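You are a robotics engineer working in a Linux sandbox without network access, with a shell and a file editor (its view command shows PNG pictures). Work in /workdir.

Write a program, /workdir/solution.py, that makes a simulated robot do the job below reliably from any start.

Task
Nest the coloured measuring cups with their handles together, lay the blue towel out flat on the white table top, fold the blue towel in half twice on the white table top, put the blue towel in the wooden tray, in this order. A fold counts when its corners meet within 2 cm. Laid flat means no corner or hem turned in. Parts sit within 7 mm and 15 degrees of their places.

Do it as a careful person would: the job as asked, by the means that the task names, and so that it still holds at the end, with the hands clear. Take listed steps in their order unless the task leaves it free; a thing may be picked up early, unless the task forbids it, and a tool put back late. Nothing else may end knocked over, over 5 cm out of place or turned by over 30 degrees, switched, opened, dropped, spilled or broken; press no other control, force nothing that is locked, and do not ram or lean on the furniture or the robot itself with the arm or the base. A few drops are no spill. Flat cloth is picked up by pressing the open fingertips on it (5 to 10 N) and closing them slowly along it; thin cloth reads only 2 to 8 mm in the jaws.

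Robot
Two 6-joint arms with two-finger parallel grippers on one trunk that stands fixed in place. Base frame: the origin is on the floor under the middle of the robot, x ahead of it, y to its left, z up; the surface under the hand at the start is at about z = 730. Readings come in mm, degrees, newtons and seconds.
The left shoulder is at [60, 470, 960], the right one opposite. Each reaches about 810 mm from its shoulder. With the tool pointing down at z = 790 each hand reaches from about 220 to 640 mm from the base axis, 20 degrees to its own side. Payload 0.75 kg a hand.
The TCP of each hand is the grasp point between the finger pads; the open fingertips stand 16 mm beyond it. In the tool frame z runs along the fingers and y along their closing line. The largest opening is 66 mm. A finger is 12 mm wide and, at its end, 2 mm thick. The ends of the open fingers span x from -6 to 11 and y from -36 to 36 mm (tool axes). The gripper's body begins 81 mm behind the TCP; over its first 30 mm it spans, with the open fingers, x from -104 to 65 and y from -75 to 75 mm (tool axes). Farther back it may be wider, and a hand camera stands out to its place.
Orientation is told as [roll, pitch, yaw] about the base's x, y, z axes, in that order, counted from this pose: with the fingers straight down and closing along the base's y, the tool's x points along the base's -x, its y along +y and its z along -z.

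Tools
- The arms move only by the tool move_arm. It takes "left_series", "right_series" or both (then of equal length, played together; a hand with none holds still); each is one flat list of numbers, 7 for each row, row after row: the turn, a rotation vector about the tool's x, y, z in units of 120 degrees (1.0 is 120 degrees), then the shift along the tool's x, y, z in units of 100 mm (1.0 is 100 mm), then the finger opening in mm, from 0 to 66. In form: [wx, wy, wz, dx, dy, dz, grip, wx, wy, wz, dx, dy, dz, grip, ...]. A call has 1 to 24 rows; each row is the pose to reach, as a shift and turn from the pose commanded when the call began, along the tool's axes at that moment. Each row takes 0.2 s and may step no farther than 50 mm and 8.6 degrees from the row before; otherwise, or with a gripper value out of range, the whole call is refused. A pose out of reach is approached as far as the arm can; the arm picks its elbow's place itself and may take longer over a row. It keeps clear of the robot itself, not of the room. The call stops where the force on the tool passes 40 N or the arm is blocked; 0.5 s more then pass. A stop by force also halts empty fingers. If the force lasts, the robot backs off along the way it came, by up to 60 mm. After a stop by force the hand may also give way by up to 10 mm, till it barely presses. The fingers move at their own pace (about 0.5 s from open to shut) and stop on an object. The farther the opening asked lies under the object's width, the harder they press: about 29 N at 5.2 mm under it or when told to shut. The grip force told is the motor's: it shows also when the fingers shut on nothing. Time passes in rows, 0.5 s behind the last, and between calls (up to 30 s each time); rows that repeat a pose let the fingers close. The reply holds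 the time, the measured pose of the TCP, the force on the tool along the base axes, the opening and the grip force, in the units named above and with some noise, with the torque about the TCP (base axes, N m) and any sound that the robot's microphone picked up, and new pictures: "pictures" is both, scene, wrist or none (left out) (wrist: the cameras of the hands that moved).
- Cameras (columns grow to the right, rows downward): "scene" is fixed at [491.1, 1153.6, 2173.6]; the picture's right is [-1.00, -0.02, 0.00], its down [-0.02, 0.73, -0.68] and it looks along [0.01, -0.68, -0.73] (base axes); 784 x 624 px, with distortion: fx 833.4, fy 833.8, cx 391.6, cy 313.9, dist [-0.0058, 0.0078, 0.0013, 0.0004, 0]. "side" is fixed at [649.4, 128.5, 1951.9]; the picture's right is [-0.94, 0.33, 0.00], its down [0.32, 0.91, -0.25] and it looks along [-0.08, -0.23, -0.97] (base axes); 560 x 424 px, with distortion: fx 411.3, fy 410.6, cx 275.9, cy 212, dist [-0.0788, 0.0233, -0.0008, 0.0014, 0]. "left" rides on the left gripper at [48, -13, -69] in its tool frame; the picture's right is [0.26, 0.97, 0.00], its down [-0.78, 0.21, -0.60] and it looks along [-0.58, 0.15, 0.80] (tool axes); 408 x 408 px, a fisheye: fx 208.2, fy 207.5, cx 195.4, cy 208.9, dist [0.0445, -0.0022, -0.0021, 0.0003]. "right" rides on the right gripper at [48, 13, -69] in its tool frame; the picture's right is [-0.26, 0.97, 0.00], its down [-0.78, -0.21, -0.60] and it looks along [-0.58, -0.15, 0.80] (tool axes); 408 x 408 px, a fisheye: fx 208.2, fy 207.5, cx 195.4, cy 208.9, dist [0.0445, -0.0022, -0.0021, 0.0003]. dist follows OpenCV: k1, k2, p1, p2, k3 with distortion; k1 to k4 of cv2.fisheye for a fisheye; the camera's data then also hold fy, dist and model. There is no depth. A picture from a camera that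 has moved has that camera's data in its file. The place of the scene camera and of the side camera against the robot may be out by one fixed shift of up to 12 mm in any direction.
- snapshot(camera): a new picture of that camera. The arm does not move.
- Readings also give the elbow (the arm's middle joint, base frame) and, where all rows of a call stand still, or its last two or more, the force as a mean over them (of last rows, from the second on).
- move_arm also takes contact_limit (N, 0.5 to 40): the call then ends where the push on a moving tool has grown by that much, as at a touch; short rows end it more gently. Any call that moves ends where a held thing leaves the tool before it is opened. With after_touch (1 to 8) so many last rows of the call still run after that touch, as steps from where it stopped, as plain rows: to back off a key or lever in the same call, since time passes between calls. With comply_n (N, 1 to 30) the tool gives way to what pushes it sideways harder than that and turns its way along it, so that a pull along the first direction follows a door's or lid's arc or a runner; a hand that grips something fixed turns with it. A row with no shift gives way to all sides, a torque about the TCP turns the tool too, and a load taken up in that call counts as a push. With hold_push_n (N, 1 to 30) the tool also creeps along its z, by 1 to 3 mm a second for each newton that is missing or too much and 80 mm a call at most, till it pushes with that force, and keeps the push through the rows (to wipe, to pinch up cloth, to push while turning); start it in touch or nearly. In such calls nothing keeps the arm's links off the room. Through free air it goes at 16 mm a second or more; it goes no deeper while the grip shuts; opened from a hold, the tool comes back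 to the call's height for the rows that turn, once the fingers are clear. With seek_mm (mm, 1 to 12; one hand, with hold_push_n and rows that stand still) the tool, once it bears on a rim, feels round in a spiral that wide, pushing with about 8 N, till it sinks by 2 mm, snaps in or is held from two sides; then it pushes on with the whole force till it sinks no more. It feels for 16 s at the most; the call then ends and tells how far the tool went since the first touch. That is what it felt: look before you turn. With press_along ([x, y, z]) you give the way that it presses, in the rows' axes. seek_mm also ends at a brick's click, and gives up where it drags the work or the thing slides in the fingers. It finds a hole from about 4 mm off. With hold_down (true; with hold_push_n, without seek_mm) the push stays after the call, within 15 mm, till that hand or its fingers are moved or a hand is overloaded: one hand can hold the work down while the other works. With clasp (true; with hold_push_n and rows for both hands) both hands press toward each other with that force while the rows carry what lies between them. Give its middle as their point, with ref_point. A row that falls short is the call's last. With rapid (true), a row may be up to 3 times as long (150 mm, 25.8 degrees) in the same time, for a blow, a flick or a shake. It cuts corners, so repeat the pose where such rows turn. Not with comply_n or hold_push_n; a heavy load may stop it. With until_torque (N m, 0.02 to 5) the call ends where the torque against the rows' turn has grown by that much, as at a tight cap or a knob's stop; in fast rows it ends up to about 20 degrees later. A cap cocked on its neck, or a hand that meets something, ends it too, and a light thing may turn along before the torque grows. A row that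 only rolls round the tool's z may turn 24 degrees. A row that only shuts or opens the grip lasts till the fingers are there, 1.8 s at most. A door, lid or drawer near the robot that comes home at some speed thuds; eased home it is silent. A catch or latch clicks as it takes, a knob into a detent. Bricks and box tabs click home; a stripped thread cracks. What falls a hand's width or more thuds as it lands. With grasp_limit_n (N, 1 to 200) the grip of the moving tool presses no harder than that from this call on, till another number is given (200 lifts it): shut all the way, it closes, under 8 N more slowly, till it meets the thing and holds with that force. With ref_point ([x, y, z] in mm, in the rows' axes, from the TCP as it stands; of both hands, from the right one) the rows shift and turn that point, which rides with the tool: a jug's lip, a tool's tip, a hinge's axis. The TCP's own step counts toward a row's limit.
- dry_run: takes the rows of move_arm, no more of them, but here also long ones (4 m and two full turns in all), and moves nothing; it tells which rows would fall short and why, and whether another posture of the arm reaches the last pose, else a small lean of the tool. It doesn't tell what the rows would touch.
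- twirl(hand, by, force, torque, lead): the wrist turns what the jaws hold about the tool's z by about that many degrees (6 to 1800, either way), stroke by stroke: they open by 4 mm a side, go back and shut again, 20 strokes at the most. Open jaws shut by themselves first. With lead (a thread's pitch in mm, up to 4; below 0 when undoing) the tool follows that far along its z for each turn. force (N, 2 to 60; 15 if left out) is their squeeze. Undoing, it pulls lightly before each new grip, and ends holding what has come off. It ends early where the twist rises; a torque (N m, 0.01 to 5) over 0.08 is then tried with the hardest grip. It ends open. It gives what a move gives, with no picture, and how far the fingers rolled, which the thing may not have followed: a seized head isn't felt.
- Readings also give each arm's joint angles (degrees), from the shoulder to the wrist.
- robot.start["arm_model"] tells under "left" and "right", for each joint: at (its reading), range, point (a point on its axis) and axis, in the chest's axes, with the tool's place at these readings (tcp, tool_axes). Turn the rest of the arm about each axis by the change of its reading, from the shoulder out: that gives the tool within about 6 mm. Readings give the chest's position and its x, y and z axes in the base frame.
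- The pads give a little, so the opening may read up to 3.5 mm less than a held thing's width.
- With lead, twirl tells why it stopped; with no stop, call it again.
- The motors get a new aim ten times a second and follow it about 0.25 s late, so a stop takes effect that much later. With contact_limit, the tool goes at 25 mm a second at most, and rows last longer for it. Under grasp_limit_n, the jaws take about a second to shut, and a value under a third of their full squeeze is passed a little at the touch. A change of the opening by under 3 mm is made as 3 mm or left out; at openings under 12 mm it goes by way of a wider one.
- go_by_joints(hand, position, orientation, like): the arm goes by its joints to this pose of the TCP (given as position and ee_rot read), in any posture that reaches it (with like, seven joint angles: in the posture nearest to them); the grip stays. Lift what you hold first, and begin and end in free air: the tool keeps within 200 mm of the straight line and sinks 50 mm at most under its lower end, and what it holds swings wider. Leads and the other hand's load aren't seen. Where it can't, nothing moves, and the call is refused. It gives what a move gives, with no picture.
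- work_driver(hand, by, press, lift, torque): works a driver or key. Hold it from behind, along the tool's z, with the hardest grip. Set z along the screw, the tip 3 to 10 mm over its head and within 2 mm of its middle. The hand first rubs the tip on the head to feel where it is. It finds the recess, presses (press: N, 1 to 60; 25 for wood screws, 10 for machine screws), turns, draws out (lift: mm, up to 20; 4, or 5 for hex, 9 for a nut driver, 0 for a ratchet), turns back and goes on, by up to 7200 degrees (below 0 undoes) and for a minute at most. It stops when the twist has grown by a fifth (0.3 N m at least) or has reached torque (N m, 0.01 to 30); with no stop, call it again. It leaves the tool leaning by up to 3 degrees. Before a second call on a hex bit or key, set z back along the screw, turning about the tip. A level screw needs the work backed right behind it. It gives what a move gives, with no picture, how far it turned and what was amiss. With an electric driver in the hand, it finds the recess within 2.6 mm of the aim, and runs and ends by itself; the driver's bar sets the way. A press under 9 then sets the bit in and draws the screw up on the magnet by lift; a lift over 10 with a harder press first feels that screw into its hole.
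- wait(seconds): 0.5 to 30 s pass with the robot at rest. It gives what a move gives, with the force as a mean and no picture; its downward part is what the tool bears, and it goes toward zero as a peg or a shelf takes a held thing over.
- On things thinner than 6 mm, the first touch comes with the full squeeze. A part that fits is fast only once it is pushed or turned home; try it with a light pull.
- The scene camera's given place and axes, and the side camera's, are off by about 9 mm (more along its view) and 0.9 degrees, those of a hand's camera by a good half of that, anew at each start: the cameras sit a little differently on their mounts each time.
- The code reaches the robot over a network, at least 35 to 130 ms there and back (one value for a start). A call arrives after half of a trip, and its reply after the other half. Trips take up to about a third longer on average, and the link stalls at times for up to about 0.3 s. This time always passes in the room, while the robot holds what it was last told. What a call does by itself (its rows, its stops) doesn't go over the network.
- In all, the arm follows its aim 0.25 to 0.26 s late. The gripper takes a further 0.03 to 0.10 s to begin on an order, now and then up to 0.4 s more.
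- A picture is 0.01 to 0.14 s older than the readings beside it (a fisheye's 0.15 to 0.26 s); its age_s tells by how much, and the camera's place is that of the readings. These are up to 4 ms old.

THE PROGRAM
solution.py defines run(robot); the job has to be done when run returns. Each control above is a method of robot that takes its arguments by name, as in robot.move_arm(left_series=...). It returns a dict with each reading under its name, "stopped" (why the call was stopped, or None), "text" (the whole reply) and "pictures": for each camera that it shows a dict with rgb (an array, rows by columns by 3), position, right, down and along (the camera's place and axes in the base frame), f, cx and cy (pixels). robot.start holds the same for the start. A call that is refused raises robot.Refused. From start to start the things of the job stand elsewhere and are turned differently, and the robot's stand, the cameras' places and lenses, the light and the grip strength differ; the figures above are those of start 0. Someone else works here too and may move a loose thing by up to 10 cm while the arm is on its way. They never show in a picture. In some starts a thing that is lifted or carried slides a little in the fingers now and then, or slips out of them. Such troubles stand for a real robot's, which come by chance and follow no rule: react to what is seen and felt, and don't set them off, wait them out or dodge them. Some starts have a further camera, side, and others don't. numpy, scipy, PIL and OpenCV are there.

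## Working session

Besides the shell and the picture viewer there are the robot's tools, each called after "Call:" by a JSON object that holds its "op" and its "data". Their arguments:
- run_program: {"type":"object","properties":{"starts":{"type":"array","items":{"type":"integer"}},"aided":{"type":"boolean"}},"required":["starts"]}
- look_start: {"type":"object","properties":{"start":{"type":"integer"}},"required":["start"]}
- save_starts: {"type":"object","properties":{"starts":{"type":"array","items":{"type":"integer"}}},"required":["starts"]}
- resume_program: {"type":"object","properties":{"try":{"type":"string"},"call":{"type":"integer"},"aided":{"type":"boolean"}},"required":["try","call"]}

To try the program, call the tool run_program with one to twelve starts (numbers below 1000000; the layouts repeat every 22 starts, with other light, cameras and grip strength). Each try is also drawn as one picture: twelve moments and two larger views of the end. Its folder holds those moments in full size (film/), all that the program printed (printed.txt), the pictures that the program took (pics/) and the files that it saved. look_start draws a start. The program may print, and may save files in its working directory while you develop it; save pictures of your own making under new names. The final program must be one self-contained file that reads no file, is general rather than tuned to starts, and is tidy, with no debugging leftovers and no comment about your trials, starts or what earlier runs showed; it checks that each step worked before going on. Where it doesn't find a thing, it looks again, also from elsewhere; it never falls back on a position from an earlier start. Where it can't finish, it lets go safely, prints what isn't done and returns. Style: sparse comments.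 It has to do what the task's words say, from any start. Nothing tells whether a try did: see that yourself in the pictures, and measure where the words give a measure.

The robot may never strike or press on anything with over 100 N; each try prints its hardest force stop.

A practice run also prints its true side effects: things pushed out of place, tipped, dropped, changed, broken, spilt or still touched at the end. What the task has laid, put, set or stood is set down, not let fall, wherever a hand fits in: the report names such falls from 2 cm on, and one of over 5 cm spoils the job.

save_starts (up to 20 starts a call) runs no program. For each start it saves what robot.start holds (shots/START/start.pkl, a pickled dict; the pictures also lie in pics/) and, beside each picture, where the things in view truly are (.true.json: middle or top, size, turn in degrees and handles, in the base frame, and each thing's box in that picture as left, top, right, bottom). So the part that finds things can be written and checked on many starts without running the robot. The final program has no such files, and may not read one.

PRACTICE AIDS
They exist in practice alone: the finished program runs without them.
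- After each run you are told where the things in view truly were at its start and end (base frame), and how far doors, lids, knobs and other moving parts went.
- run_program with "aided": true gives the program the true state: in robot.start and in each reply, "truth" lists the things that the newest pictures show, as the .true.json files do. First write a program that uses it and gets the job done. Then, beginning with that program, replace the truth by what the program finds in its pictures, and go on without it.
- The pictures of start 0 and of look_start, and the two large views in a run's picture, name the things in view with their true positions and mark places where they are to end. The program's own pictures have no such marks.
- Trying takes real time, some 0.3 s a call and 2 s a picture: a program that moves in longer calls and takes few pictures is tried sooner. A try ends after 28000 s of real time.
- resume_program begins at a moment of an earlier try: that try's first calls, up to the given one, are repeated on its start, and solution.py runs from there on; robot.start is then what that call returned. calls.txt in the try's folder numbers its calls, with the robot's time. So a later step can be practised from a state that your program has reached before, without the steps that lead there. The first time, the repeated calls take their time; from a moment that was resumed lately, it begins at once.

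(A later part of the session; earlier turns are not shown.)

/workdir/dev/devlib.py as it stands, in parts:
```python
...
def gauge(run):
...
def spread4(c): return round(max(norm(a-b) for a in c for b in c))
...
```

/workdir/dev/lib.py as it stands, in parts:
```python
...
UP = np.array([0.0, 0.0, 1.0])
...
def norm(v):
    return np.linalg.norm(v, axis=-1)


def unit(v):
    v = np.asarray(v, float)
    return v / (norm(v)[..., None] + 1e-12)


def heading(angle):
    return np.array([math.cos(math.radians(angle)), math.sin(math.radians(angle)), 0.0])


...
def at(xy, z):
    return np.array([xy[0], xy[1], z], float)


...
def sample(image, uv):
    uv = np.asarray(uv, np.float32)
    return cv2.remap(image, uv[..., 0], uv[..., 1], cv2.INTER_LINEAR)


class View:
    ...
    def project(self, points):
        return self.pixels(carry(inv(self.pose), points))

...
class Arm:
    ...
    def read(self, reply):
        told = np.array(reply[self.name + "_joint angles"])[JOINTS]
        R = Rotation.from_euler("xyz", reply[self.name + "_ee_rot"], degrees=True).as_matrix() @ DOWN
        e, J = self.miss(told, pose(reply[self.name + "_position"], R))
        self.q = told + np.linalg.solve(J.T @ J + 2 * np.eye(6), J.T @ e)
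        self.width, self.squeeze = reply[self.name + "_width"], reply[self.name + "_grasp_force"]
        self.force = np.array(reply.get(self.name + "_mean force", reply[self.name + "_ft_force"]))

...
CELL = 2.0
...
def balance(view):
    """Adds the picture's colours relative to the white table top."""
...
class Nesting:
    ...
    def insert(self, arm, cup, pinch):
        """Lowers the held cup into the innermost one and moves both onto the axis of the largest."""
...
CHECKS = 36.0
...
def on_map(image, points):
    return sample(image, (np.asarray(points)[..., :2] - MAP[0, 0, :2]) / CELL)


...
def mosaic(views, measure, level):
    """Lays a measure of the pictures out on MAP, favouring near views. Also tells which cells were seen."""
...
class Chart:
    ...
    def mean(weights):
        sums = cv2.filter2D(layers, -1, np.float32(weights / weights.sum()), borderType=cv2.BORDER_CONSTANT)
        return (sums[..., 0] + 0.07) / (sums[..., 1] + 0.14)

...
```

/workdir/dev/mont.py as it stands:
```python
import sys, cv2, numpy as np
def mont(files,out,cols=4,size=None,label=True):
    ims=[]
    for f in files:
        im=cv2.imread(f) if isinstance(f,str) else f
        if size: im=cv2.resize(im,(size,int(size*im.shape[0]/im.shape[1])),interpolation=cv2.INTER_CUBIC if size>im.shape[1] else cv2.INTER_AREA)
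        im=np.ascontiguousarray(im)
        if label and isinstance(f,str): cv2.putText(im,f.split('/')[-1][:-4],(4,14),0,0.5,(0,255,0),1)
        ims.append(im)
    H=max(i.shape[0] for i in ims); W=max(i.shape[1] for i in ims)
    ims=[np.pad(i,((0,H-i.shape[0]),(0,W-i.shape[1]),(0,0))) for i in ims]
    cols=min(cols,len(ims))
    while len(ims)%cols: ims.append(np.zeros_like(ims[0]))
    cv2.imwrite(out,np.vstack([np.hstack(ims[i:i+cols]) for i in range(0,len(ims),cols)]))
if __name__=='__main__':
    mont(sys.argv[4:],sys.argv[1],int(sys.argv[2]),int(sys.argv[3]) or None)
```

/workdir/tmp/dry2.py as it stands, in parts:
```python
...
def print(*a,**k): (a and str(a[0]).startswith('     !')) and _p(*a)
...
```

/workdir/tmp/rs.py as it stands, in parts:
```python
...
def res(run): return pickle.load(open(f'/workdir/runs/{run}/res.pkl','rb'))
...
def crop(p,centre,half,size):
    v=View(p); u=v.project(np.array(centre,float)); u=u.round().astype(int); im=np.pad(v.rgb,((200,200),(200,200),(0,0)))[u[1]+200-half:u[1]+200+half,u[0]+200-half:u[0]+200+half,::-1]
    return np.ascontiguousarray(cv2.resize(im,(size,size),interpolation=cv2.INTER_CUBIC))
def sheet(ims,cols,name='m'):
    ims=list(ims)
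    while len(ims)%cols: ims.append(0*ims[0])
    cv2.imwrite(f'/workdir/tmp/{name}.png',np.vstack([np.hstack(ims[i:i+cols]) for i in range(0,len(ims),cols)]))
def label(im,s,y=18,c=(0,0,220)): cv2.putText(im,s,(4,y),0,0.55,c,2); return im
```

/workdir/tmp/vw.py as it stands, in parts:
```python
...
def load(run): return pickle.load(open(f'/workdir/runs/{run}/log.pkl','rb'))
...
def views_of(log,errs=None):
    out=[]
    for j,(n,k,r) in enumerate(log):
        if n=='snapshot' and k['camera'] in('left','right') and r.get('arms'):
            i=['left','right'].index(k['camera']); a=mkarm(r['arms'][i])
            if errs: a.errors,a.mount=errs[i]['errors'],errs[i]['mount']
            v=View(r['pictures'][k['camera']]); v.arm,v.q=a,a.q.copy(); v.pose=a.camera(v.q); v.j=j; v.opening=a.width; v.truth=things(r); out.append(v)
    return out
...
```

```bash
cd /workdir; cat tmp/rs.py; cat > tmp/a1.py <<'E'
import sys; sys.path.insert(0,'/workdir/tmp'); sys.path.insert(0,'/workdir/dev')
import pickle,glob,numpy as np
from lib import *
np.set_printoptions(suppress=True,linewidth=200)
for s in range(89,101):
    R=pickle.load(open(f'runs/088_start{s}/res.pkl','rb')); order=None; last=None; print('==',s)
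    for e in R:
        o=e.get('truth') or e.get('o'); L=e['label']
        if o: last=np.array(o['own_corners'])
        if L=='fold1':
            p=last; k=np.argsort(-p[:,1]); top=sorted(k[:2],key=lambda k:p[k,0]); bot=sorted(k[2:],key=lambda k:p[k,0]); order=[top[1],bot[1],bot[0],top[0]]
            print('  flat',e['call'],last[order].astype(int).tolist(),e['box'][:,:2].round().astype(int).tolist())
        if order is None: continue
        q=last[order]
        if L=='crease': print('  crease',e['shifts'].round(1),e['stripe'],e['leans'],e['ends'][:,:2].round().tolist())
        if L=='fold2':
            a=unit(at(q[2]+q[3]-q[0]-q[1],0)); n=np.cross(a,UP)
            print('  half ',e['call'],'near(3-2)',np.round([(q[3]-q[2])@v for v in(a,n)]),'far(0-1)',np.round([(q[0]-q[1])@v for v in(a,n)]),'z',q[:,2]-730)
        if L in('uclosed','apart','taken','landed','stowed') and o:
            way=-5 if L in('uclosed','taken') or (L=='apart' and not e['tray']) else -88
            d,n=heading(way),heading(way-90)
            print('  ',L.ljust(7),e['call'],np.c_[(q-q[0])@d,(q-q[0])@n,q[:,2]-730].round().astype(int).tolist(),o['top_z'],(e['shift'].round(),e['pattern'].round()) if L=='apart' else e.get('w',''))
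        if L=='folded' and e['folds']==2 and e['box'] is not False: b=e['box']; print('    size',norm(np.roll(b,-1,0)-b).round(),round(e['flaws']))
        if L=='trouble': print('  trouble',e['call'],e['e'][:150])
E
python3 tmp/a1.py
```

```text
exec(open('/workdir/tmp/vw.py').read())
import glob
def res(run): return pickle.load(open(f'/workdir/runs/{run}/res.pkl','rb'))
def runs(p): return sorted([d.split('/')[-1] for d in glob.glob(f'/workdir/runs/{p}*')],key=lambda s:int(s.split('start')[1]))
def pic(log,call,cam):
    for j in range(call,call-4,-1):
        n,k,r=log[j]
        if n=='snapshot' and k['camera']==cam: return r['pictures'][cam]
def crop(p,centre,half,size):
    v=View(p); u=v.project(np.array(centre,float)); u=u.round().astype(int); im=np.pad(v.rgb,((200,200),(200,200),(0,0)))[u[1]+200-half:u[1]+200+half,u[0]+200-half:u[0]+200+half,::-1]
    return np.ascontiguousarray(cv2.resize(im,(size,size),interpolation=cv2.INTER_CUBIC))
def sheet(ims,cols,name='m'):
    ims=list(ims)
    while len(ims)%cols: ims.append(0*ims[0])
    cv2.imwrite(f'/workdir/tmp/{name}.png',np.vstack([np.hstack(ims[i:i+cols]) for i in range(0,len(ims),cols)]))
def label(im,s,y=18,c=(0,0,220)): cv2.putText(im,s,(4,y),0,0.55,c,2); return im
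== 89
  flat 587 [[564, 150, 731], [565, -283, 736], [269, -279, 740], [270, 154, 734]] [[280, 150], [282, -281], [566, -279], [566, 147]]
  trouble 592 move stopped: stopped in row 20 (left hand): the force on the tool passed its limit at 40 N (the readings are from after the stop) (hand on the other 
  flat 947 [[575, 149, 731], [565, -285, 734], [270, -280, 739], [278, 157, 734]] [[286, 153], [282, -280], [566, -281], [574, 146]]
  trouble 952 move stopped: stopped in row 21 (left hand): the force on the tool passed its limit at 40 N (the readings are from after the stop) (hand on the other 
== 90
  flat 433 [[590, 134, 731], [557, -298, 735], [262, -278, 733], [294, 159, 731]] [[297, 152], [262, -280], [547, -300], [584, 124]]
  crease [-0.7 -2.3] -7.0 [25 28] [[297.0, -66.0], [547.0, -89.0]]
  half  460 near(3-2) [1. 2.] far(0-1) [-1.  5.] z [1. 6. 6. 1.]
   uclosed 492 [[0, 0, 2], [-2, -2, 7], [9, 3, 30], [14, 3, 30]] 766.0 [2.7, 2.7]
   apart   508 [[0, 0, 1], [-4, -2, 3], [-3, -2, 4], [5, -2, 6]] 744.0 (array([12.,  2.]), array([-5., -5.]))
    size [214. 140. 215. 146.] 10
   taken   523 [[0, 0, 1], [-3, -3, 3], [-2, -3, 4], [8, -2, 6]] 763.0 [66.1, 6.5]
   landed  527 [[0, 0, 7], [-2, -2, 9], [-3, -3, 10], [7, 2, 12]] 777.0 [66.1, 3.4]
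    size [184. 138. 218. 118.] 26
   stowed  538 [[0, 0, 7], [-3, -2, 9], [-5, -5, 10], [6, -5, 12]] 771.0 
== 91
  flat 748 [[608, 149, 735], [553, -285, 734], [271, -259, 731], [315, 163, 731]] [[328, 164], [277, -254], [557, -284], [612, 144]]
  crease [ 1.  -0.1] 7.0 [33 36] [[320.0, -45.0], [566.0, -68.0]]
  half  777 near(3-2) [-5. 10.] far(0-1) [-14.   2.] z [3. 9. 2. 1.]
   uclosed 809 [[0, 0, 1], [11, -5, 7], [5, 4, 25], [16, 8, 21]] 763.0 [3.5, 2.8]
   apart   825 [[0, 0, 1], [8, -5, 2], [-3, 0, 8], [11, 4, 8]] 756.0 (array([16.,  4.]), array([-8., 11.]))
    size [207. 142. 211. 133.] 11
   taken   840 [[0, 0, 1], [8, -4, 2], [-4, 0, 7], [11, 4, 8]] 757.0 [65.8, 12.9]
   landed  844 [[0, 0, 7], [5, -3, 7], [2, -3, 17], [19, 1, 11]] 760.0 [65.8, 11.1]
   apart   859 [[0, 0, 7], [5, -3, 7], [2, -4, 17], [22, 1, 11]] 762.0 (array([24.,  3.]), array([-8., 11.]))
    size [213. 142. 208. 127.] 17
   stowed  859 [[0, 0, 7], [5, -3, 7], [2, -4, 17], [22, 1, 11]] 762.0 
== 92
  flat 569 [[575, 145, 731], [540, -277, 750], [256, -276, 731], [280, 159, 731]] [[298, 155], [266, -274], [551, -294], [584, 135]]
  crease [2.9 0.6] 7.0 [27 30] [[300.0, -58.0], [549.0, -78.0]]
  half  596 near(3-2) [-3.  6.] far(0-1) [-15.  -9.] z [ 1. 22.  2.  1.]
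   uclosed 629 [[0, 0, 1], [4, 7, 18], [2, -2, 25], [15, 5, 35]] 765.0 [3.0, 2.2]
   apart   645 [[0, 0, 1], [3, 10, 14], [-3, -3, 15], [3, 3, 21]] 751.0 (array([16.,  3.]), array([-7., 13.]))
    size [210. 144. 212. 149.] 9
   taken   660 [[0, 0, 1], [1, 9, 14], [-2, -5, 15], [6, 1, 21]] 760.0 [65.8, 8.2]
   landed  664 [[0, 0, 7], [-1, 1, 10], [-3, -5, 12], [11, -2, 15]] 788.0 [65.8, 3.4]
   apart   679 [[0, 0, 7], [-1, 1, 10], [-3, -5, 12], [12, -3, 15]] 773.0 (array([16.,  3.]), array([-7., 13.]))
    size [209. 124. 203. 130.] 20
   stowed  679 [[0, 0, 7], [-1, 1, 10], [-3, -5, 12], [12, -3, 15]] 773.0 
== 93
  flat 942 [[577, 144, 731], [555, -290, 731], [259, -279, 731], [286, 151, 742]] [[295, 150], [260, -280], [548, -292], [574, 136]]
  crease [-1.5 -0.6] -7.0 [25 28] [[295.0, -67.0], [543.0, -78.0]]
  half  969 near(3-2) [-6.  3.] far(0-1) [-8.  5.] z [1. 1. 2. 1.]
== 94
== 95
  flat 612 [[583, 126, 732], [533, -299, 744], [250, -281, 731], [288, 147, 731]] [[304, 147], [257, -277], [541, -303], [585, 123]]
  crease [0.9 0.6] 7.0 [23 26] [[299.0, -66.0], [545.0, -88.0]]
  half  639 near(3-2) [-7. 13.] far(0-1) [-13.  -2.] z [ 1. 18.  1.  1.]
   uclosed 671 [[0, 0, 1], [17, -13, 15], [12, -17, 31], [26, -2, 22]] 765.0 [2.9, 2.7]
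   apart   687 [[0, 0, 1], [16, -14, 14], [4, -19, 20], [24, -12, 14]] 764.0 (array([24.,  8.]), array([-9., 11.]))
    size [213. 134. 201. 141.] 10
   taken   702 [[0, 0, 1], [10, -19, 4], [4, -22, 6], [30, -14, 6]] 764.0 [65.9, 12.2]
   landed  706 [[0, 0, 7], [21, -14, 11], [22, -17, 13], [48, -9, 12]] 776.0 [65.9, 3.4]
   apart   721 [[0, 0, 7], [21, -14, 11], [22, -18, 12], [47, -10, 11]] 772.0 (array([16.,  8.]), array([-9., 11.]))
    size [207. 166. 206. 124.] 22
   stowed  721 [[0, 0, 7], [21, -14, 11], [22, -18, 12], [47, -10, 11]] 772.0 
== 96
  flat 525 [[579, 143, 731], [559, -295, 731], [261, -277, 733], [286, 159, 732]] [[287, 154], [260, -278], [549, -297], [574, 134]]
  crease [-0.1 -1. ] -7.0 [25 28] [[294.0, -64.0], [544.0, -81.0]]
  half  552 near(3-2) [3. 4.] far(0-1) [3. 2.] z [3. 5. 5. 1.]
   uclosed 584 [[0, 0, 3], [-4, -7, 5], [8, -3, 30], [20, -1, 37]] 767.0 [2.6, 2.3]
   apart   600 [[0, 0, 1], [-4, -7, 3], [-3, -5, 4], [3, -2, 8]] 746.0 (array([10.,  5.]), array([-5., -5.]))
    size [217. 145. 215. 147.] 11
   taken   615 [[0, 0, 1], [-2, -7, 3], [-1, -7, 4], [18, -7, 9]] 755.0 [65.8, 7.8]
   landed  619 [[0, 0, 7], [-1, -5, 8], [-1, -6, 10], [31, -15, 20]] 771.0 [65.8, 2.9]
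   apart   634 [[0, 0, 7], [-1, -5, 9], [-1, -6, 10], [33, -18, 20]] 770.0 (array([ 5., -2.]), array([-5., -5.]))
    size [217. 132. 203. 153.] 12
   stowed  634 [[0, 0, 7], [-1, -5, 9], [-1, -6, 10], [33, -18, 20]] 770.0 
  flat 929 [[573, 135, 752], [554, -294, 733], [261, -276, 731], [283, 158, 734]] [[281, 156], [254, -274], [542, -294], [568, 135]]
  crease [2.  1.9] 7.0 [23 26] [[292.0, -59.0], [537.0, -76.0]]
== 97
== 98
  flat 640 [[580, 132, 731], [542, -300, 740], [246, -280, 731], [283, 152, 731]] [[298, 151], [257, -279], [542, -300], [583, 129]]
  crease [1.2 0.2] 7.0 [25 28] [[296.0, -64.0], [545.0, -84.0]]
  half  667 near(3-2) [-4.  9.] far(0-1) [-7.  0.] z [ 1. 19.  4.  1.]
   uclosed 699 [[0, 0, 1], [2, -1, 17], [13, -2, 39], [24, 16, 23]] 769.0 [4.2, 2.7]
   apart   715 [[0, 0, 1], [-2, -3, 3], [-10, -1, 8], [3, 6, 10]] 753.0 (array([11., -1.]), array([-7., 14.]))
    size [214. 144. 210. 143.] 9
   taken   730 [[0, 0, 1], [-3, -2, 3], [-11, -1, 8], [4, 7, 10]] 754.0 [65.9, 12.2]
   landed  735 [[0, 0, 7], [-2, -2, 8], [-7, -2, 14], [10, 11, 17]] 767.0 [65.9, 11.3]
   apart   750 [[0, 0, 7], [-2, -2, 8], [-7, -3, 15], [11, 10, 16]] 761.0 (array([17., -1.]), array([-7., 14.]))
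    size [209. 135. 205. 126.] 18
   stowed  750 [[0, 0, 7], [-2, -2, 8], [-7, -3, 15], [11, 10, 16]] 761.0 
== 99
  flat 439 [[567, 145, 745], [567, -286, 731], [270, -285, 735], [272, 153, 731]] [[281, 150], [279, -283], [568, -281], [568, 148]]
  crease [-0.6 -0. ] -7.0 [30 32] [[304.0, -67.0], [550.0, -67.0]]
  half  468 near(3-2) [-0.  4.] far(0-1) [-2.  5.] z [1. 2. 7. 1.]
  trouble 475 the crease did not come between the fingers
    size [290. 214. 290. 215.] 82
  half  485 near(3-2) [-1. -1.] far(0-1) [-3.  6.] z [1. 2. 7. 1.]
  trouble 492 the crease did not come between the fingers
    size [289. 215. 290. 214.] 82
  half  502 near(3-2) [-1. -0.] far(0-1) [-2.  5.] z [1. 2. 7. 1.]
   uclosed 536 [[0, 0, 1], [4, 2, 4], [15, 15, 32], [46, -3, 20]] 763.0 [5.5, 2.5]
   apart   552 [[0, 0, 1], [3, 1, 4], [9, 18, 6], [10, -1, 10]] 753.0 (array([17., -2.]), array([-6., -5.]))
    size [210. 143. 214. 143.] 12
   taken   567 [[0, 0, 1], [3, 3, 3], [8, 18, 5], [8, 0, 7]] 765.0 [66.0, 12.2]
   landed  571 [[0, 0, 7], [1, 0, 9], [7, 13, 10], [2, -10, 13]] 785.0 [66.0, 3.2]
    size [214. 118. 207. 132.] 26
   stowed  582 [[0, 0, 7], [1, 1, 9], [8, 12, 10], [3, -11, 13]] 766.0 
  trouble 637 a pinch missed the towel
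  trouble 656 a pinch missed the towel
  trouble 675 a pinch missed the towel
  trouble 896 a pinch missed the towel
  trouble 914 a pinch missed the towel
  trouble 932 a pinch missed the towel
== 100
  flat 764 [[572, 141, 733], [532, -282, 746], [245, -276, 731], [276, 159, 738]] [[283, 155], [248, -275], [535, -291], [568, 140]]
  crease [-0.7 -3. ] -7.0 [23 26] [[290.0, -62.0], [534.0, -77.0]]
  half  791 near(3-2) [-6.  7.] far(0-1) [-18.  -4.] z [ 1. 17.  2.  1.]
   uclosed 823 [[0, 0, 1], [18, -1, 19], [20, -8, 31], [36, -1, 20]] 761.0 [2.9, 2.6]
   apart   839 [[0, 0, 1], [11, -6, 15], [11, -6, 17], [29, -7, 16]] 750.0 (array([29., 11.]), array([14., -6.]))
    size [213. 137. 213. 145.] 12
   taken   854 [[0, 0, 1], [12, -5, 14], [11, -5, 17], [32, -3, 17]] 754.0 [65.8, 12.1]
   landed  858 [[0, 0, 7], [17, 2, 26], [23, -2, 12], [45, 0, 23]] 763.0 [65.8, 11.0]
   apart   873 [[0, 0, 7], [17, 2, 26], [23, -2, 12], [49, -2, 23]] 763.0 (array([10., 15.]), array([14., -6.]))
    size [209. 134. 214. 144.] 10
   stowed  873 [[0, 0, 7], [17, 2, 26], [23, -2, 12], [49, -2, 23]] 763.0 
```

```bash
cd /workdir; sed -n 283,402p src/p7_towel.py; for s in 89 94; do grep -E "flaws|^## [FP]" runs/088_start$s/dbg.txt | cut -c1-170 | head -40; done
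```

```text
                                    sides[..., 0].min() - self.near + 15, max(10, 655 - far_corner),
                                    590 - max(strain(arm, T) for arm, T in ends.items()), 20 + 2 * clearance(ends[self.rig.left]), -45 - y])
                best = max(best, (-np.exp(-margins / 10).sum(), (middle, angle)), key=lambda option: option[0])
        return best[1]

    def corner_grips(self, chart, corners, hem):
        """Pinches at the corners whose ridges run along the hem between them, or None."""
        poses = {}
        for arm, corner in corners.items():
            bites = sorted(self.bites(chart, corner), key=lambda bite: -abs(heading(bite[1]) @ hem))
            poses[arm] = self.pinch_pose(arm, bites, 30, (0, 180))
        return None if any(T is None for T in poses.values()) else poses

    def holding(self, hem, middle, angle, slack):
        """The distance at which the hands about stretch the hem, and their poses as they carry it across the given place."""
        rig, d, n = self.rig, heading(angle), heading(angle + 90)
        yaws = {arm: side * np.clip(side * (yaw_at(arm, arm.wanted()) + wrap(angle - 90 - bearing(hem))), -170, 100)
                for arm, side in self.sides.items()}

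        def pair(s, height, width, tilt=0):
            return {arm: outstretched(arm, tilted(fingertips(middle + s * d + side * width / 2 * n + UP * height, yaws[arm]), tilt, angle))
                    for arm, side in self.sides.items()}

        return norm(tip_of(rig.left.wanted()) - tip_of(rig.right.wanted())) + np.clip(LENGTH - 7 - norm(hem), 0, slack), pair

    def drape_away(self, pair, hang):
        """Lays hanging cloth down from the table's near edge on. pair gives the hands' poses for an x and a height."""
        start = self.threshold()
        sweep(self.rig, [pair(start, 1.25 * hang)], 30)
        sweep(self.rig, [pair(start + x, height) for x, height in draping(hang, hang + 65)])

    def lay_roughly(self, hem):
        """Lays the towel away from the robot by the corners in the hands, which leaves the other two clean."""
        rig = self.rig
        width, pair = self.holding(hem, np.array([0, self.middle, TABLE]), 0, 10)
        self.laid.append(False)
        self.used = 'rough'  # DEBUG
        sweep(rig, [pair(370, 200, width - 10)], 30)
        width = tauten(rig, lambda width: pair(400, 320, width), width - 6, width + 30, 9)
        self.drape_away(lambda x, height: pair(x, height, width), HANG)
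        self.withdraw(rig.arms)

    def lay_flat(self, corners):
        """Lifts the towel by its clean near hem and draws it down toward the robot. Tells whether it could try."""
        rig, poses = self.rig, {}
        for (arm, side), corner in zip(self.sides.items(), corners):
            yaw = corner.inward - 45 * side
            point = corner.apex + 11 * heading(yaw) + (3 + PINCH / 2 + 2 * (self.misses % 4)) * heading(yaw + 90 * side)
            poses[arm] = self.pinch_pose(arm, [(point, yaw)], 0, (0, 180))
            if poses[arm] is None:
                return False
        self.used = 'F'  # DEBUG
        middle, angle = self.site()
        d, n, hang = heading(angle), heading(angle + 90), WIDTH - PINCH - 6
        self.pinch(poses)
        width, pair = self.holding(corners[1].tip - corners[0].tip, middle, angle, 50)
        self.laid.append(True)
        self.lays += 1
        sweep(rig, [pair(-30, 200, width - 10)], 30)
        width = tauten(rig, lambda width: pair(60, 320, width), width - 6, width + 5, 11)
        start = next(s for s in range(290, 0, -10) if norm((middle + s * d + width / 2 * n - rig.left.shoulder)[:2]) < 735)
        end = WIDTH / 2 - hang + 11
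        sweep(rig, [pair(start, 1.2 * hang, width)], 30)
        rig.note(rig.robot.wait(seconds=0.7))
        probe(rig, 'hanging', 'scene')  # DEBUG
        sweep(rig, [pair(start - s, height, width, -30 * np.clip(1.5 - 2 * height / hang, 0, 1))
                    for s, height in draping(hang, start - end + 6)])
        for arm in rig.arms:
            arm.trim()
        sweep(rig, [pair(end - 6, 10, width, -30), pair(end, 3, width)], 6)
        # The inner fingertips stay put while the outer ones smooth the hem down.
        rub(rig, rig.arms, PINCH + 8, 6, -(PINCH / 2 + 10) * d)
        rise(rig, rig.arms)
        return True

    def spread(self, chart):
        """Takes one step toward a flat towel. A hem that hung free in one lay is clean for the next."""
        if len(self.laid) < 9 and not self.trails and chart.area > 0.4 * LENGTH * WIDTH:
            for _, corners, clean in self.hems(chart):
                if clean and (self.laid or chart.area > 0.8 * LENGTH * WIDTH) and self.misses % 4 < 3 and self.lay_flat(corners):
                    return
                hem = corners[1].tip - corners[0].tip
                grips = self.corner_grips(chart, dict(zip(self.rig.arms, corners)), hem)
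                if grips is not None:
                    self.pinch(grips)
                    return self.lay_roughly(hem)
        return self.double_over(chart)

    def close_up(self, arm, corner):
        """A pose from which the hand's camera sees the corner from near by."""
        for yaw in np.array([0, -45, 45, -90, 90, -135, 135]) * self.sides[arm]:
            T = outstretched(arm, fingertips(corner - 45 * heading(yaw) + UP * 55, yaw))
            if clearance(T) > 0 and not self.touches(T) and reach_for(arm, T) is not None:
                return T
        return outstretched(arm, fingertips(corner + UP * 135, 0))

    def corner_views(self, box):
        rig, views = self.rig, []
        for corners in ((box[3], box[2]), (box[0], box[1])):
            poses = {arm: self.close_up(arm, corner) for arm, corner in zip(rig.arms, corners)}
            bring(rig, {arm: shifted(T, UP * 60) for arm, T in poses.items()})
            rig.follow({arm: [T] for arm, T in poses.items()})
            views += rig.look(*rig.arms)
            rig.follow({arm: [shifted(T, UP * 60)] for arm, T in poses.items()})
        return views

    def lies_flat(self, chart, roughly=0):
        """A white corner looks blunt from afar, so a doubtful one is looked at from near by."""
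        leeway = roughly + 2 * max(0, self.lays - 10)
        error, blunt = chart.flaws(*SIZES[0])
        if error > 12 + leeway or blunt > 17 + leeway or chart.area < (0.95 - leeway / 400) * LENGTH * WIDTH:
            return False
        if abs(bearing(np.diff(chart.rectangle(), axis=0)[0]) + 95) > 25:
            return False
        if roughly or blunt < 7 + leeway:
            return True
        return Chart(chart.views + self.corner_views(chart.rectangle())).flaws(*SIZES[0])[1] < 8.5 + leeway

    def pat(self, box):
        """Strokes the two far corners outward and presses them down, since pinches leave them standing up."""
   flaws [283.4  30.9 148.6 197.7] 19 [44. 26. 35.  3.] [ 33. -11.  -7.  21.]
   flaws [213.1  90.  286.3  85. ] 17 [ 7. 20.  4.  2.] [ 9. -5.  4.  0.]
   flaws [297.5 216.1 352.   14. ] 3 [100.   4.   3.  26.] [-6.  2.  3.  8.]
   flaws [158.5 301.4 454.5 107.2] 20 [ 4. 47. 69.  9.] [ 1. -1. 91.  6.]
   flaws [243.2 217.7 416.6 177. ] 31 [29.  2. 31.  3.] [-16.   2.  13.  12.]
   flaws [419.4 223.4 428.5 208.9] 12 [1. 4. 6. 2.] [-2. -1. 11.  3.]
## F6 559 852 open 1.0 top 742.0 sides (433, 296, 427, 291) diag (527, 514) [[270, 154, 734], [269, -279, 740], [565, -283, 736], [561, 144, 731]]
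   flaws [430.4 285.5 419.7 290.6] 12 [2. 1. 3. 2.] [-0. -0. 13.  6.]
## P5 575 872 open 1.0 top 740.0 sides (433, 296, 433, 294) diag (527, 521) [[270, 154, 734], [269, -279, 740], [565, -283, 736], [564, 150, 731]]
   flaws [430.4 283.9 422.9 287.4] 11 [2. 1. 4. 0.] [ 1. -0. 12.  2.]
   flaws [429.9 281.2 429.4 282.4] 5 [2. 7. 4. 0.] [-2.  1.  1.  1.]
   flaws [430.4 283.9 422.9 287.4] 11 [2. 1. 4. 0.] [ 1. -0. 12.  2.]
   flaws [429.8 287.  425.  287.3] 14 [1. 0. 1. 0.] [ 0.  0. 16.  2.]
## P5 618 921 open 1.0 top 740.0 sides (433, 296, 434, 295) diag (527, 522) [[270, 154, 734], [269, -279, 740], [565, -283, 736], [565, 151, 731]]
   flaws [430.7 285.7 426.2 286.3] 13 [2. 1. 0. 2.] [-1.  0. 15. -1.]
   flaws [430.7 285.7 426.2 286.3] 13 [2. 1. 0. 2.] [-1.  0. 15. -1.]
## F5 645 967 open 1.0 top 741.0 sides (434, 295, 432, 296) diag (527, 522) [[273, 157, 734], [269, -277, 741], [564, -282, 736], [569, 150, 731]]
   flaws [430.4 284.5 423.9 289.7] 13 [5. 1. 0. 2.] [ 2. -2. 15. -0.]
## P4 661 985 open 1.0 top 741.0 sides (434, 295, 433, 295) diag (527, 522) [[273, 157, 734], [269, -277, 741], [564, -282, 736], [568, 151, 731]]
   flaws [432.9 283.5 427.6 292.3] 13 [5. 1. 0. 2.] [ 3. -1. 15.  3.]
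   flaws [432.9 283.5 427.6 292.3] 13 [5. 1. 0. 2.] [ 3. -1. 15.  3.]
   flaws [432.8 231.6 421.3 281.3] 18 [2. 2. 2. 7.] [ 3. -0.  9.  5.]
## F5 715 1073 open 1.0 top 739.0 sides (436, 294, 431, 294) diag (526, 523) [[285, 160, 734], [269, -276, 739], [563, -286, 736], [579, 145, 731]]
   flaws [433.3 287.8 425.  288.8] 14 [5. 3. 1. 0.] [ 2.  0. 16.  1.]
## P4 731 1093 open 1.0 top 739.0 sides (436, 294, 433, 294) diag (526, 524) [[285, 160, 734], [269, -276, 739], [563, -286, 736], [579, 147, 731]]
   flaws [434.7 286.6 426.9 289. ] 15 [5. 5. 0. 1.] [ 2.  2. 16.  3.]
   flaws [434.7 286.6 426.9 289. ] 15 [5. 5. 0. 1.] [ 2.  2. 16.  3.]
   flaws [433.3 236.1 430.9 235.7] 12 [2. 2. 2. 4.] [ 1. -1. 13. -2.]
## F4 785 1189 open 1.0 top 739.0 sides (436, 295, 431, 296) diag (524, 525) [[273, 156, 734], [270, -280, 739], [565, -279, 735], [569, 152, 731]]
   flaws [431.5 283.  418.7 285.4] 12 [1. 1. 6. 4.] [-1. -1. 12. -1.]
## P4 801 1208 open 1.0 top 739.0 sides (436, 295, 431, 296) diag (524, 525) [[273, 156, 734], [270, -280, 739], [565, -279, 735], [569, 152, 731]]
   flaws [432.3 284.1 421.1 285.8] 13 [2. 2. 5. 4.] [-0.  0. 13. -1.]
   flaws [432.3 284.1 421.1 285.8] 13 [2. 2. 5. 4.] [-0.  0. 13. -1.]
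   flaws [429.5 235.1 429.9 240.5] 11 [0. 1. 2. 1.] [-0. -0. 11.  3.]
## F6 852 1292 open 1.0 top 740.0 sides (436, 295, 431, 296) diag (527, 523) [[272, 157, 733], [271, -279, 740], [566, -280, 735], [568, 151, 731]]
   flaws [434.1 288.2 424.6 289.8] 13 [7. 0. 1. 1.] [ 4. -1. 15.  1.]
## P5 868 1310 open 1.0 top 740.0 sides (436, 295, 432, 295) diag (527, 523) [[272, 157, 733], [271, -279, 740], [566, -280, 735], [567, 152, 731]]
   flaws [433.4 285.7 426.6 286.6] 12 [7. 0. 4. 2.] [ 4. -1. 13.  0.]
   flaws [433.4 285.7 426.6 286.6] 12 [7. 0. 4. 2.] [ 4. -1. 13.  0.]
   flaws [428.1 239.2 431.  236.9] 14 [1. 1. 8. 0.] [ 0. -1. 14.  1.]
   flaws [303.8  21.2 130.  218.4] 11 [53. 17. 59. 64.] [ 43. -10. -18.  -3.]
   flaws [245.2  12.  424.3 228.6] 8 [72. 31. 19. 37.] [ 1.  9.  2. 22.]
   flaws [312.6 105.8 361.8 186.6] 38 [ 0. 76. 34. 14.] [-7. -4. 12.  6.]
   flaws [906.3 116.4 291.9 614.2] 42 [84.  5.  2. 37.] [498.   1.   1.  10.]
   flaws [312.7  10.8 319.7 118.7] 19 [ 1.  7. 53.  2.] [  7. -19.  -3.  12.]
   flaws [423.8 238.1 429.6 217.5] 13 [ 2.  0. 15.  7.] [1. 1. 6. 9.]
## F7 508 772 open 0.99 top 749.0 sides (428, 296, 435, 295) diag (528, 518) [[292, 154, 731], [262, -273, 740], [556, -303, 731], [586, 131, 732]]
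   flaws [425.6 288.3 423.4 281.7] 20 [1. 3. 2. 8.] [-0.  1. 13. -4.]
   flaws [433.  219.2 429.9 228.3] 7 [4. 2. 4. 1.] [ 2.  1.  0. -8.]
## F7 560 857 open 1.0 top 740.0 sides (435, 294, 431, 296) diag (528, 520) [[293, 159, 731], [250, -274, 740], [542, -307, 731], [587, 122, 736]]
   flaws [434.1 284.2 428.2 285.9] 12 [3. 3. 1. 3.] [ 2.  0. 13.  1.]
## P5 576 881 open 1.0 top 740.0 sides (436, 293, 436, 296) diag (529, 523) [[303, 167, 731], [256, -266, 740], [547, -302, 731], [597, 131, 736]]
   flaws [432.8 285.2 434.1 286.2] 15 [3. 1. 3. 2.] [ 2.  0. 16.  2.]
   flaws [432.8 285.2 434.1 286.2] 15 [3. 1. 3. 2.] [ 2.  0. 16.  2.]
   flaws [432.  239.  431.6 249.4] 10 [1. 1. 2. 1.] [ 1.  1.  9. -3.]
## F5 628 971 open 1.0 top 739.0 sides (435, 295, 434, 297) diag (528, 524) [[293, 158, 731], [249, -275, 739], [542, -308, 731], [588, 124, 731]]
   flaws [434.7 285.7 429.8 288. ] 13 [5. 3. 0. 0.] [ 2.  1. 14.  2.]
## P5 644 995 open 1.0 top 739.0 sides (435, 293, 437, 297) diag (528, 525) [[302, 165, 731], [255, -267, 739], [546, -303, 731], [597, 131, 731]]
   flaws [432.  287.3 430.6 286.4] 13 [2. 5. 2. 2.] [ 1.  3. 13.  0.]
   flaws [432.  287.3 430.6 286.4] 13 [2. 5. 2. 2.] [ 1.  3. 13.  0.]
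   flaws [432.2 252.4 431.1 244.4] 5 [1. 0. 2. 2.] [-1. -0.  0. -2.]
## F3 696 1080 open 1.0 top 739.0 sides (435, 295, 434, 294) diag (526, 524) [[294, 157, 731], [264, -277, 739], [558, -298, 731], [587, 135, 731]]
   flaws [434.6 287.8 429.1 286.2] 13 [3. 2. 0. 2.] [ 2.  1. 14.  2.]
## P5 712 1103 open 1.0 top 739.0 sides (434, 294, 438, 296) diag (526, 526) [[296, 158, 731], [266, -275, 739], [559, -298, 731], [591, 139, 731]]
   flaws [433.5 287.8 431.8 288.4] 13 [4. 2. 1. 0.] [ 4.  1. 15.  1.]
   flaws [433.5 287.8 431.8 288.4] 13 [4. 2. 1. 0.] [ 4.  1. 15.  1.]
   flaws [433.4 255.5 429.3 252.6] 14 [3. 3. 4. 2.] [ 2.  2. 15. -1.]
   flaws [203.3 139.5 509.7 240.1] 52 [ 3.  3.  4. 62.] [  1.  -0. -24.  71.]
   flaws [187.  225.6 443.3 271.5] 48 [ 3.  3. 27. 28.] [  2.  -1. -11.   6.]
   flaws [311.6 139.9 415.9 212.6] 44 [ 4.  1. 47. 12.] [-1. -0.  5.  4.]
   flaws [373.5 168.2 381.5 183.1] 20 [5. 7. 9. 0.] [-2. 20.  1. -5.]
```

```bash
cd /workdir; cat tmp/vw.py | head -40; grep -h "hand on" runs/088_start89/*.txt | cut -c1-400 | head -3; grep -h "move stopped" runs/088_start9[78]/dbg.txt runs/088_start9[78]/printed.txt| cut -c1-300; cat > tmp/a2.py <<'E'
exec(open('/workdir/tmp/rs.py').read())
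ims=[];data=[]
for s in (90,91,92,95,96,98,99,100):
    run=f'088_start{s}'; R=res(run); log=load(run)
    for i,e in enumerate(R):
        if e['label']=='stripes':
            v=views_of(log,e['call'],e['call']) if 0 else None
            data.append((s,e,R[i+1] if R[i+1]['label']=='apart' else None))
pickle.dump(data,open('tmp/st.pkl','wb')); print(len(data))
E
```

```text
import sys
exec(open('/workdir/dev/lib.py').read()); exec(open('/workdir/dev/devlib.py').read())
sys.path.insert(0,'/workdir/dev')
from mont import mont
def load(run): return pickle.load(open(f'/workdir/runs/{run}/log.pkl','rb'))
def mkarm(d):
    a=Arm.__new__(Arm); a.offset=np.zeros(3); a.__dict__.update(d); return a
def views_of(log,errs=None):
    out=[]
    for j,(n,k,r) in enumerate(log):
        if n=='snapshot' and k['camera'] in('left','right') and r.get('arms'):
            i=['left','right'].index(k['camera']); a=mkarm(r['arms'][i])
            if errs: a.errors,a.mount=errs[i]['errors'],errs[i]['mount']
            v=View(r['pictures'][k['camera']]); v.arm,v.q=a,a.q.copy(); v.pose=a.camera(v.q); v.j=j; v.opening=a.width; v.truth=things(r); out.append(v)
    return out
def draw(ch,views,truth=None,xr=(760,170),yr=(260,-440),level=TABLE+1,extra=()):
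    im=np.stack([mosaic(views,lambda v:np.ascontiguousarray(v.image[...,c]),level)[0] for c in (2,1,0)],-1)
    xs=np.arange(xr[0],xr[1],-1.); ys=np.arange(yr[0],yr[1],-1.)
    P=np.stack([*np.meshgrid(xs,ys,indexing='ij'),np.zeros((len(xs),len(ys)))],-1)
    im=np.ascontiguousarray(np.uint8((on_map(np.float32(im),P)*190).clip(0,255)))
    px=lambda p:(int(round(yr[0]-p[1])),int(round(xr[0]-p[0])))
    if ch.found:
        cv2.polylines(im,[np.array([px(p) for p in ch.outline])],True,(0,160,0),1)
        for c in ch.corners:
            cv2.line(im,px(c.tip),px(c.tip+40*heading(c.inward)),(0,0,255) if c.square else (0,200,255),2); cv2.putText(im,f'{c.angle:.0f}/{c.blunt:.0f}',px(c.tip),0,0.55,(0,0,0),2)
    if truth is not None:
        for i,p in enumerate(truth): cv2.circle(im,px(p),4,(255,0,255),1); cv2.putText(im,str(i),px(p+[14,14,0]),0,0.6,(255,0,255),2)
    for p in extra: cv2.circle(im,px(p),5,(0,255,255),-1)
    return im
def tcorn(v,G):
    for o in v.truth:
        if 'towel' in o['name']: return carry(G,o['own_corners'])
move stopped: stopped in row 20 (left hand): the force on the tool passed its limit at 40 N (the readings are from after the stop) (hand on the other arm); the commanded pose is now the measured one
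move stopped: stopped in row 21 (left hand): the force on the tool passed its limit at 40 N (the readings are from after the stop) (hand on the other arm); the commanded pose is now the measured one
move stopped: stopped in row 6 (right hand): the held thing left the tool; the commanded pose is now the measured one
move stopped: stopped in row 1 (right hand): the held thing left the tool; the commanded pose is now the measured one
```

```bash
cd /workdir; cat > tmp/a2.py <<'E'
exec(open('/workdir/tmp/rs.py').read())
ims=[];data=[]
for s in (90,91,92,93,95,96,98,99,100):
    run=f'088_start{s}'; R=res(run); log=load(run); V=views_of(log)
    for i,e in enumerate(R):
        if e['label']=='stripes':
            v=balance([v for v in V if v.j<=e['call']][-1]); data.append((s,e,R[i+1] if R[i+1]['label']=='apart' else None,v))
            d,n=heading(e['way']),heading(e['way']-90); a,b=np.meshgrid(np.arange(-15,165,.6),np.arange(-15,120,.6),indexing='ij')
            P=at(e['corner'],e['level'])+a[...,None]*d+b[...,None]*n; im=np.ascontiguousarray(np.uint8((sample(v.image,v.project(P))[...,::-1]*200).clip(0,255)))
            cv2.circle(im,(25,25),3,(0,0,255),-1); label(im,f"{s} {e['level']-730:.0f}",290); ims.append(im)
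pickle.dump(data,open('tmp/st.pkl','wb')); sheet(ims,8)
E
python3 tmp/a2.py
```

```text
(no output)
```

View /workdir/tmp/m.png

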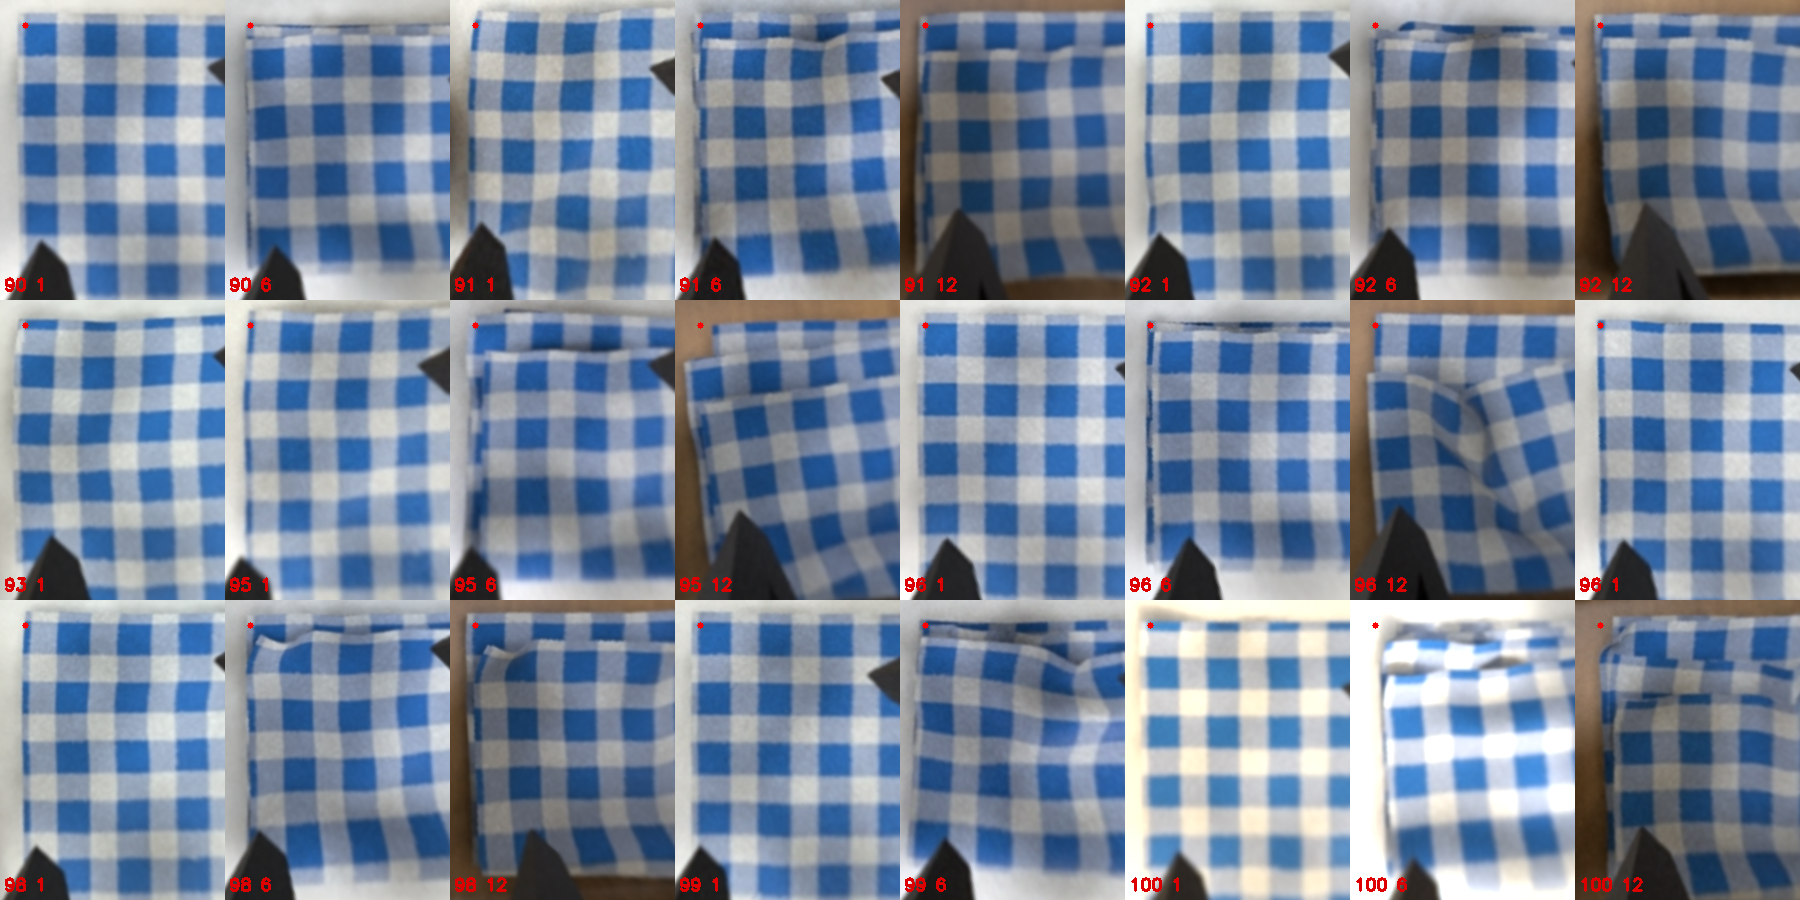

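```bash
cd /workdir; cat > tmp/a3.py <<'E'
exec(open('/workdir/tmp/rs.py').read())
np.set_printoptions(suppress=True,precision=1,linewidth=200)
def wave(shade,point,way,along,span=(0,24)):
    s,t=np.meshgrid(np.arange(-CHECKS,CHECKS+1,CELL),np.arange(*span,CELL))
    profile,w=on_map(shade,point+s[...,None]*way+t[...,None]*along).mean(0),np.hanning(s.shape[1])
    return ((profile-np.average(profile,weights=w))*w*np.exp(2j*np.pi*s[0]/CHECKS)).sum()
for s,e,a,v in pickle.load(open('tmp/st.pkl','rb')):
    sh=mosaic([v],blueness,e['level'])[0]; d,n=heading(e['way']),heading(e['way']-90); k=a['shift'][0] if a else 0
    W=np.array([wave(sh,e['corner']+42*n+(k+x)*d,n,d) for x in (3,27,51,75)])
    c=np.array(a['truth']['own_corners']) if a else None
    print(s,e['level']-730,'shift',a and a['shift'],'spread',a and spread4(c),'phase',np.angle(W)*36/2/np.pi,'amp',np.abs(W)/np.abs(W).max(),'pat',a and a['pattern'])
ims=[]
for s in (91,92,95,98,100,96):
    run=f'088_start{s}'; R=res(run); log=load(run); V=views_of(log); G=gauge(run)
    f=[e for e in R if e['label']=='fold1'][0]; scans=[e for e in R if e['label']=='scan' and e['call']<=f['call']][-2:]
    for e in scans:
        v=[v for v in V if v.j<=e['call'] and v.arm.name=='right'][-1]; ims.append(label(crop(log[v.j][2]['pictures']['right'],f['box'][2],45,300),f"{s} {e['used']}"))
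    h=[e for e in R if e['label']=='fold2'][0]; v=[v for v in V if v.j<=h['call'] and v.arm.name=='right'][-2]; ims.append(label(crop(log[v.j][2]['pictures']['right'],h['box'][1],45,300),f"{s} h"))
sheet(ims,6)
E
python3 tmp/a3.py
```

```text
90 1.0 shift None spread None phase [3.1 2.9 2.6 3. ] amp [1.  0.9 0.6 0.9] pat None
90 6.0 shift [11.8  2. ] spread 9 phase [4.4 5.1 6.  6.7] amp [1.  0.9 0.6 0.9] pat [-5.1 -5.1]
91 1.0 shift None spread None phase [-15.  -16.7 -17.1 -16.8] amp [0.9 1.  0.6 0.8] pat None
91 6.0 shift [15.8  3.8] spread 15 phase [-13.4 -12.7 -12.1 -11.3] amp [0.9 1.  0.6 0.9] pat [-7.6 11.1]
91 12.0 shift [23.8  3.2] spread 22 phase [-14.3 -13.2 -11.9 -10.3] amp [0.9 1.  0.6 0.8] pat [-7.6 11.1]
92 1.0 shift None spread None phase [-14.3 -15.1 -15.6 -15.1] amp [1.  1.  0.7 0.9] pat None
92 6.0 shift [15.7  2.8] spread 20 phase [-11.6 -12.2 -12.5 -12.5] amp [0.9 1.  0.7 0.9] pat [-7.4 12.5]
92 12.0 shift [16.1  3.1] spread 15 phase [-12.5 -11.5 -11.3  -9.8] amp [0.9 1.  0.6 0.7] pat [-7.4 12.5]
93 1.0 shift None spread None phase [ 2.   1.3 -0.8 -0.2] amp [0.7 0.8 1.  0.8] pat None
95 1.0 shift None spread None phase [-14.8 -16.8 -16.5 -15.5] amp [0.9 1.  0.6 0.9] pat None
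95 6.0 shift [24.3  8. ] spread 30 phase [-8.4 -8.4 -8.2 -7.5] amp [0.9 1.  0.6 1. ] pat [-8.7 11.4]
95 12.0 shift [16.1  8. ] spread 49 phase [ -3.1 -11.9  -8.6  -5.5] amp [1.  0.9 0.6 0.7] pat [-8.7 11.4]
96 1.0 shift None spread None phase [3.4 3.4 3.2 3.4] amp [1.  0.9 0.6 1. ] pat None
96 6.0 shift [9.6 4.8] spread 9 phase [9.1 8.1 8.4 8.8] amp [1.  0.9 0.6 0.9] pat [-5.1 -4.6]
96 12.0 shift [ 5.2 -2.3] spread 39 phase [-13.4   2.1   1.5   4.8] amp [1.  0.5 0.8 0.6] pat [-5.1 -4.6]
96 1.0 shift None spread None phase [-13.9 -13.9 -13.4 -13. ] amp [0.6 0.8 1.  0.6] pat None
98 1.0 shift None spread None phase [-13.2 -13.9 -14.4 -13.6] amp [1.  1.  0.7 0.9] pat None
98 6.0 shift [11.4 -0.8] spread 15 phase [-15.  -14.6 -13.  -12.5] amp [0.9 1.  0.6 0.9] pat [-6.9 13.9]
98 12.0 shift [16.9 -1.1] spread 22 phase [-15.1 -14.7 -13.2 -12.6] amp [0.9 1.  0.6 0.8] pat [-6.9 13.9]
99 1.0 shift None spread None phase [2.9 2.7 2.4 2.4] amp [1.  1.  0.6 1. ] pat None
99 6.0 shift [16.7 -1.8] spread 21 phase [ 2.   0.5  0.1 -0.4] amp [1.  1.  0.6 0.9] pat [-5.5 -5.3]
100 1.0 shift None spread None phase [1.2 1.8 1.8 2.1] amp [0.7 0.8 1.  0.7] pat None
100 6.0 shift [29.2 10.7] spread 33 phase [12.3 13.4 14.9 17.1] amp [0.6 0.8 1.  0.7] pat [14.3 -6.1]
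100 12.0 shift [10.3 15. ] spread 52 phase [-9.3 17.7 15.5 15.6] amp [0.7 0.4 1.  0.8] pat [14.3 -6.1]
```

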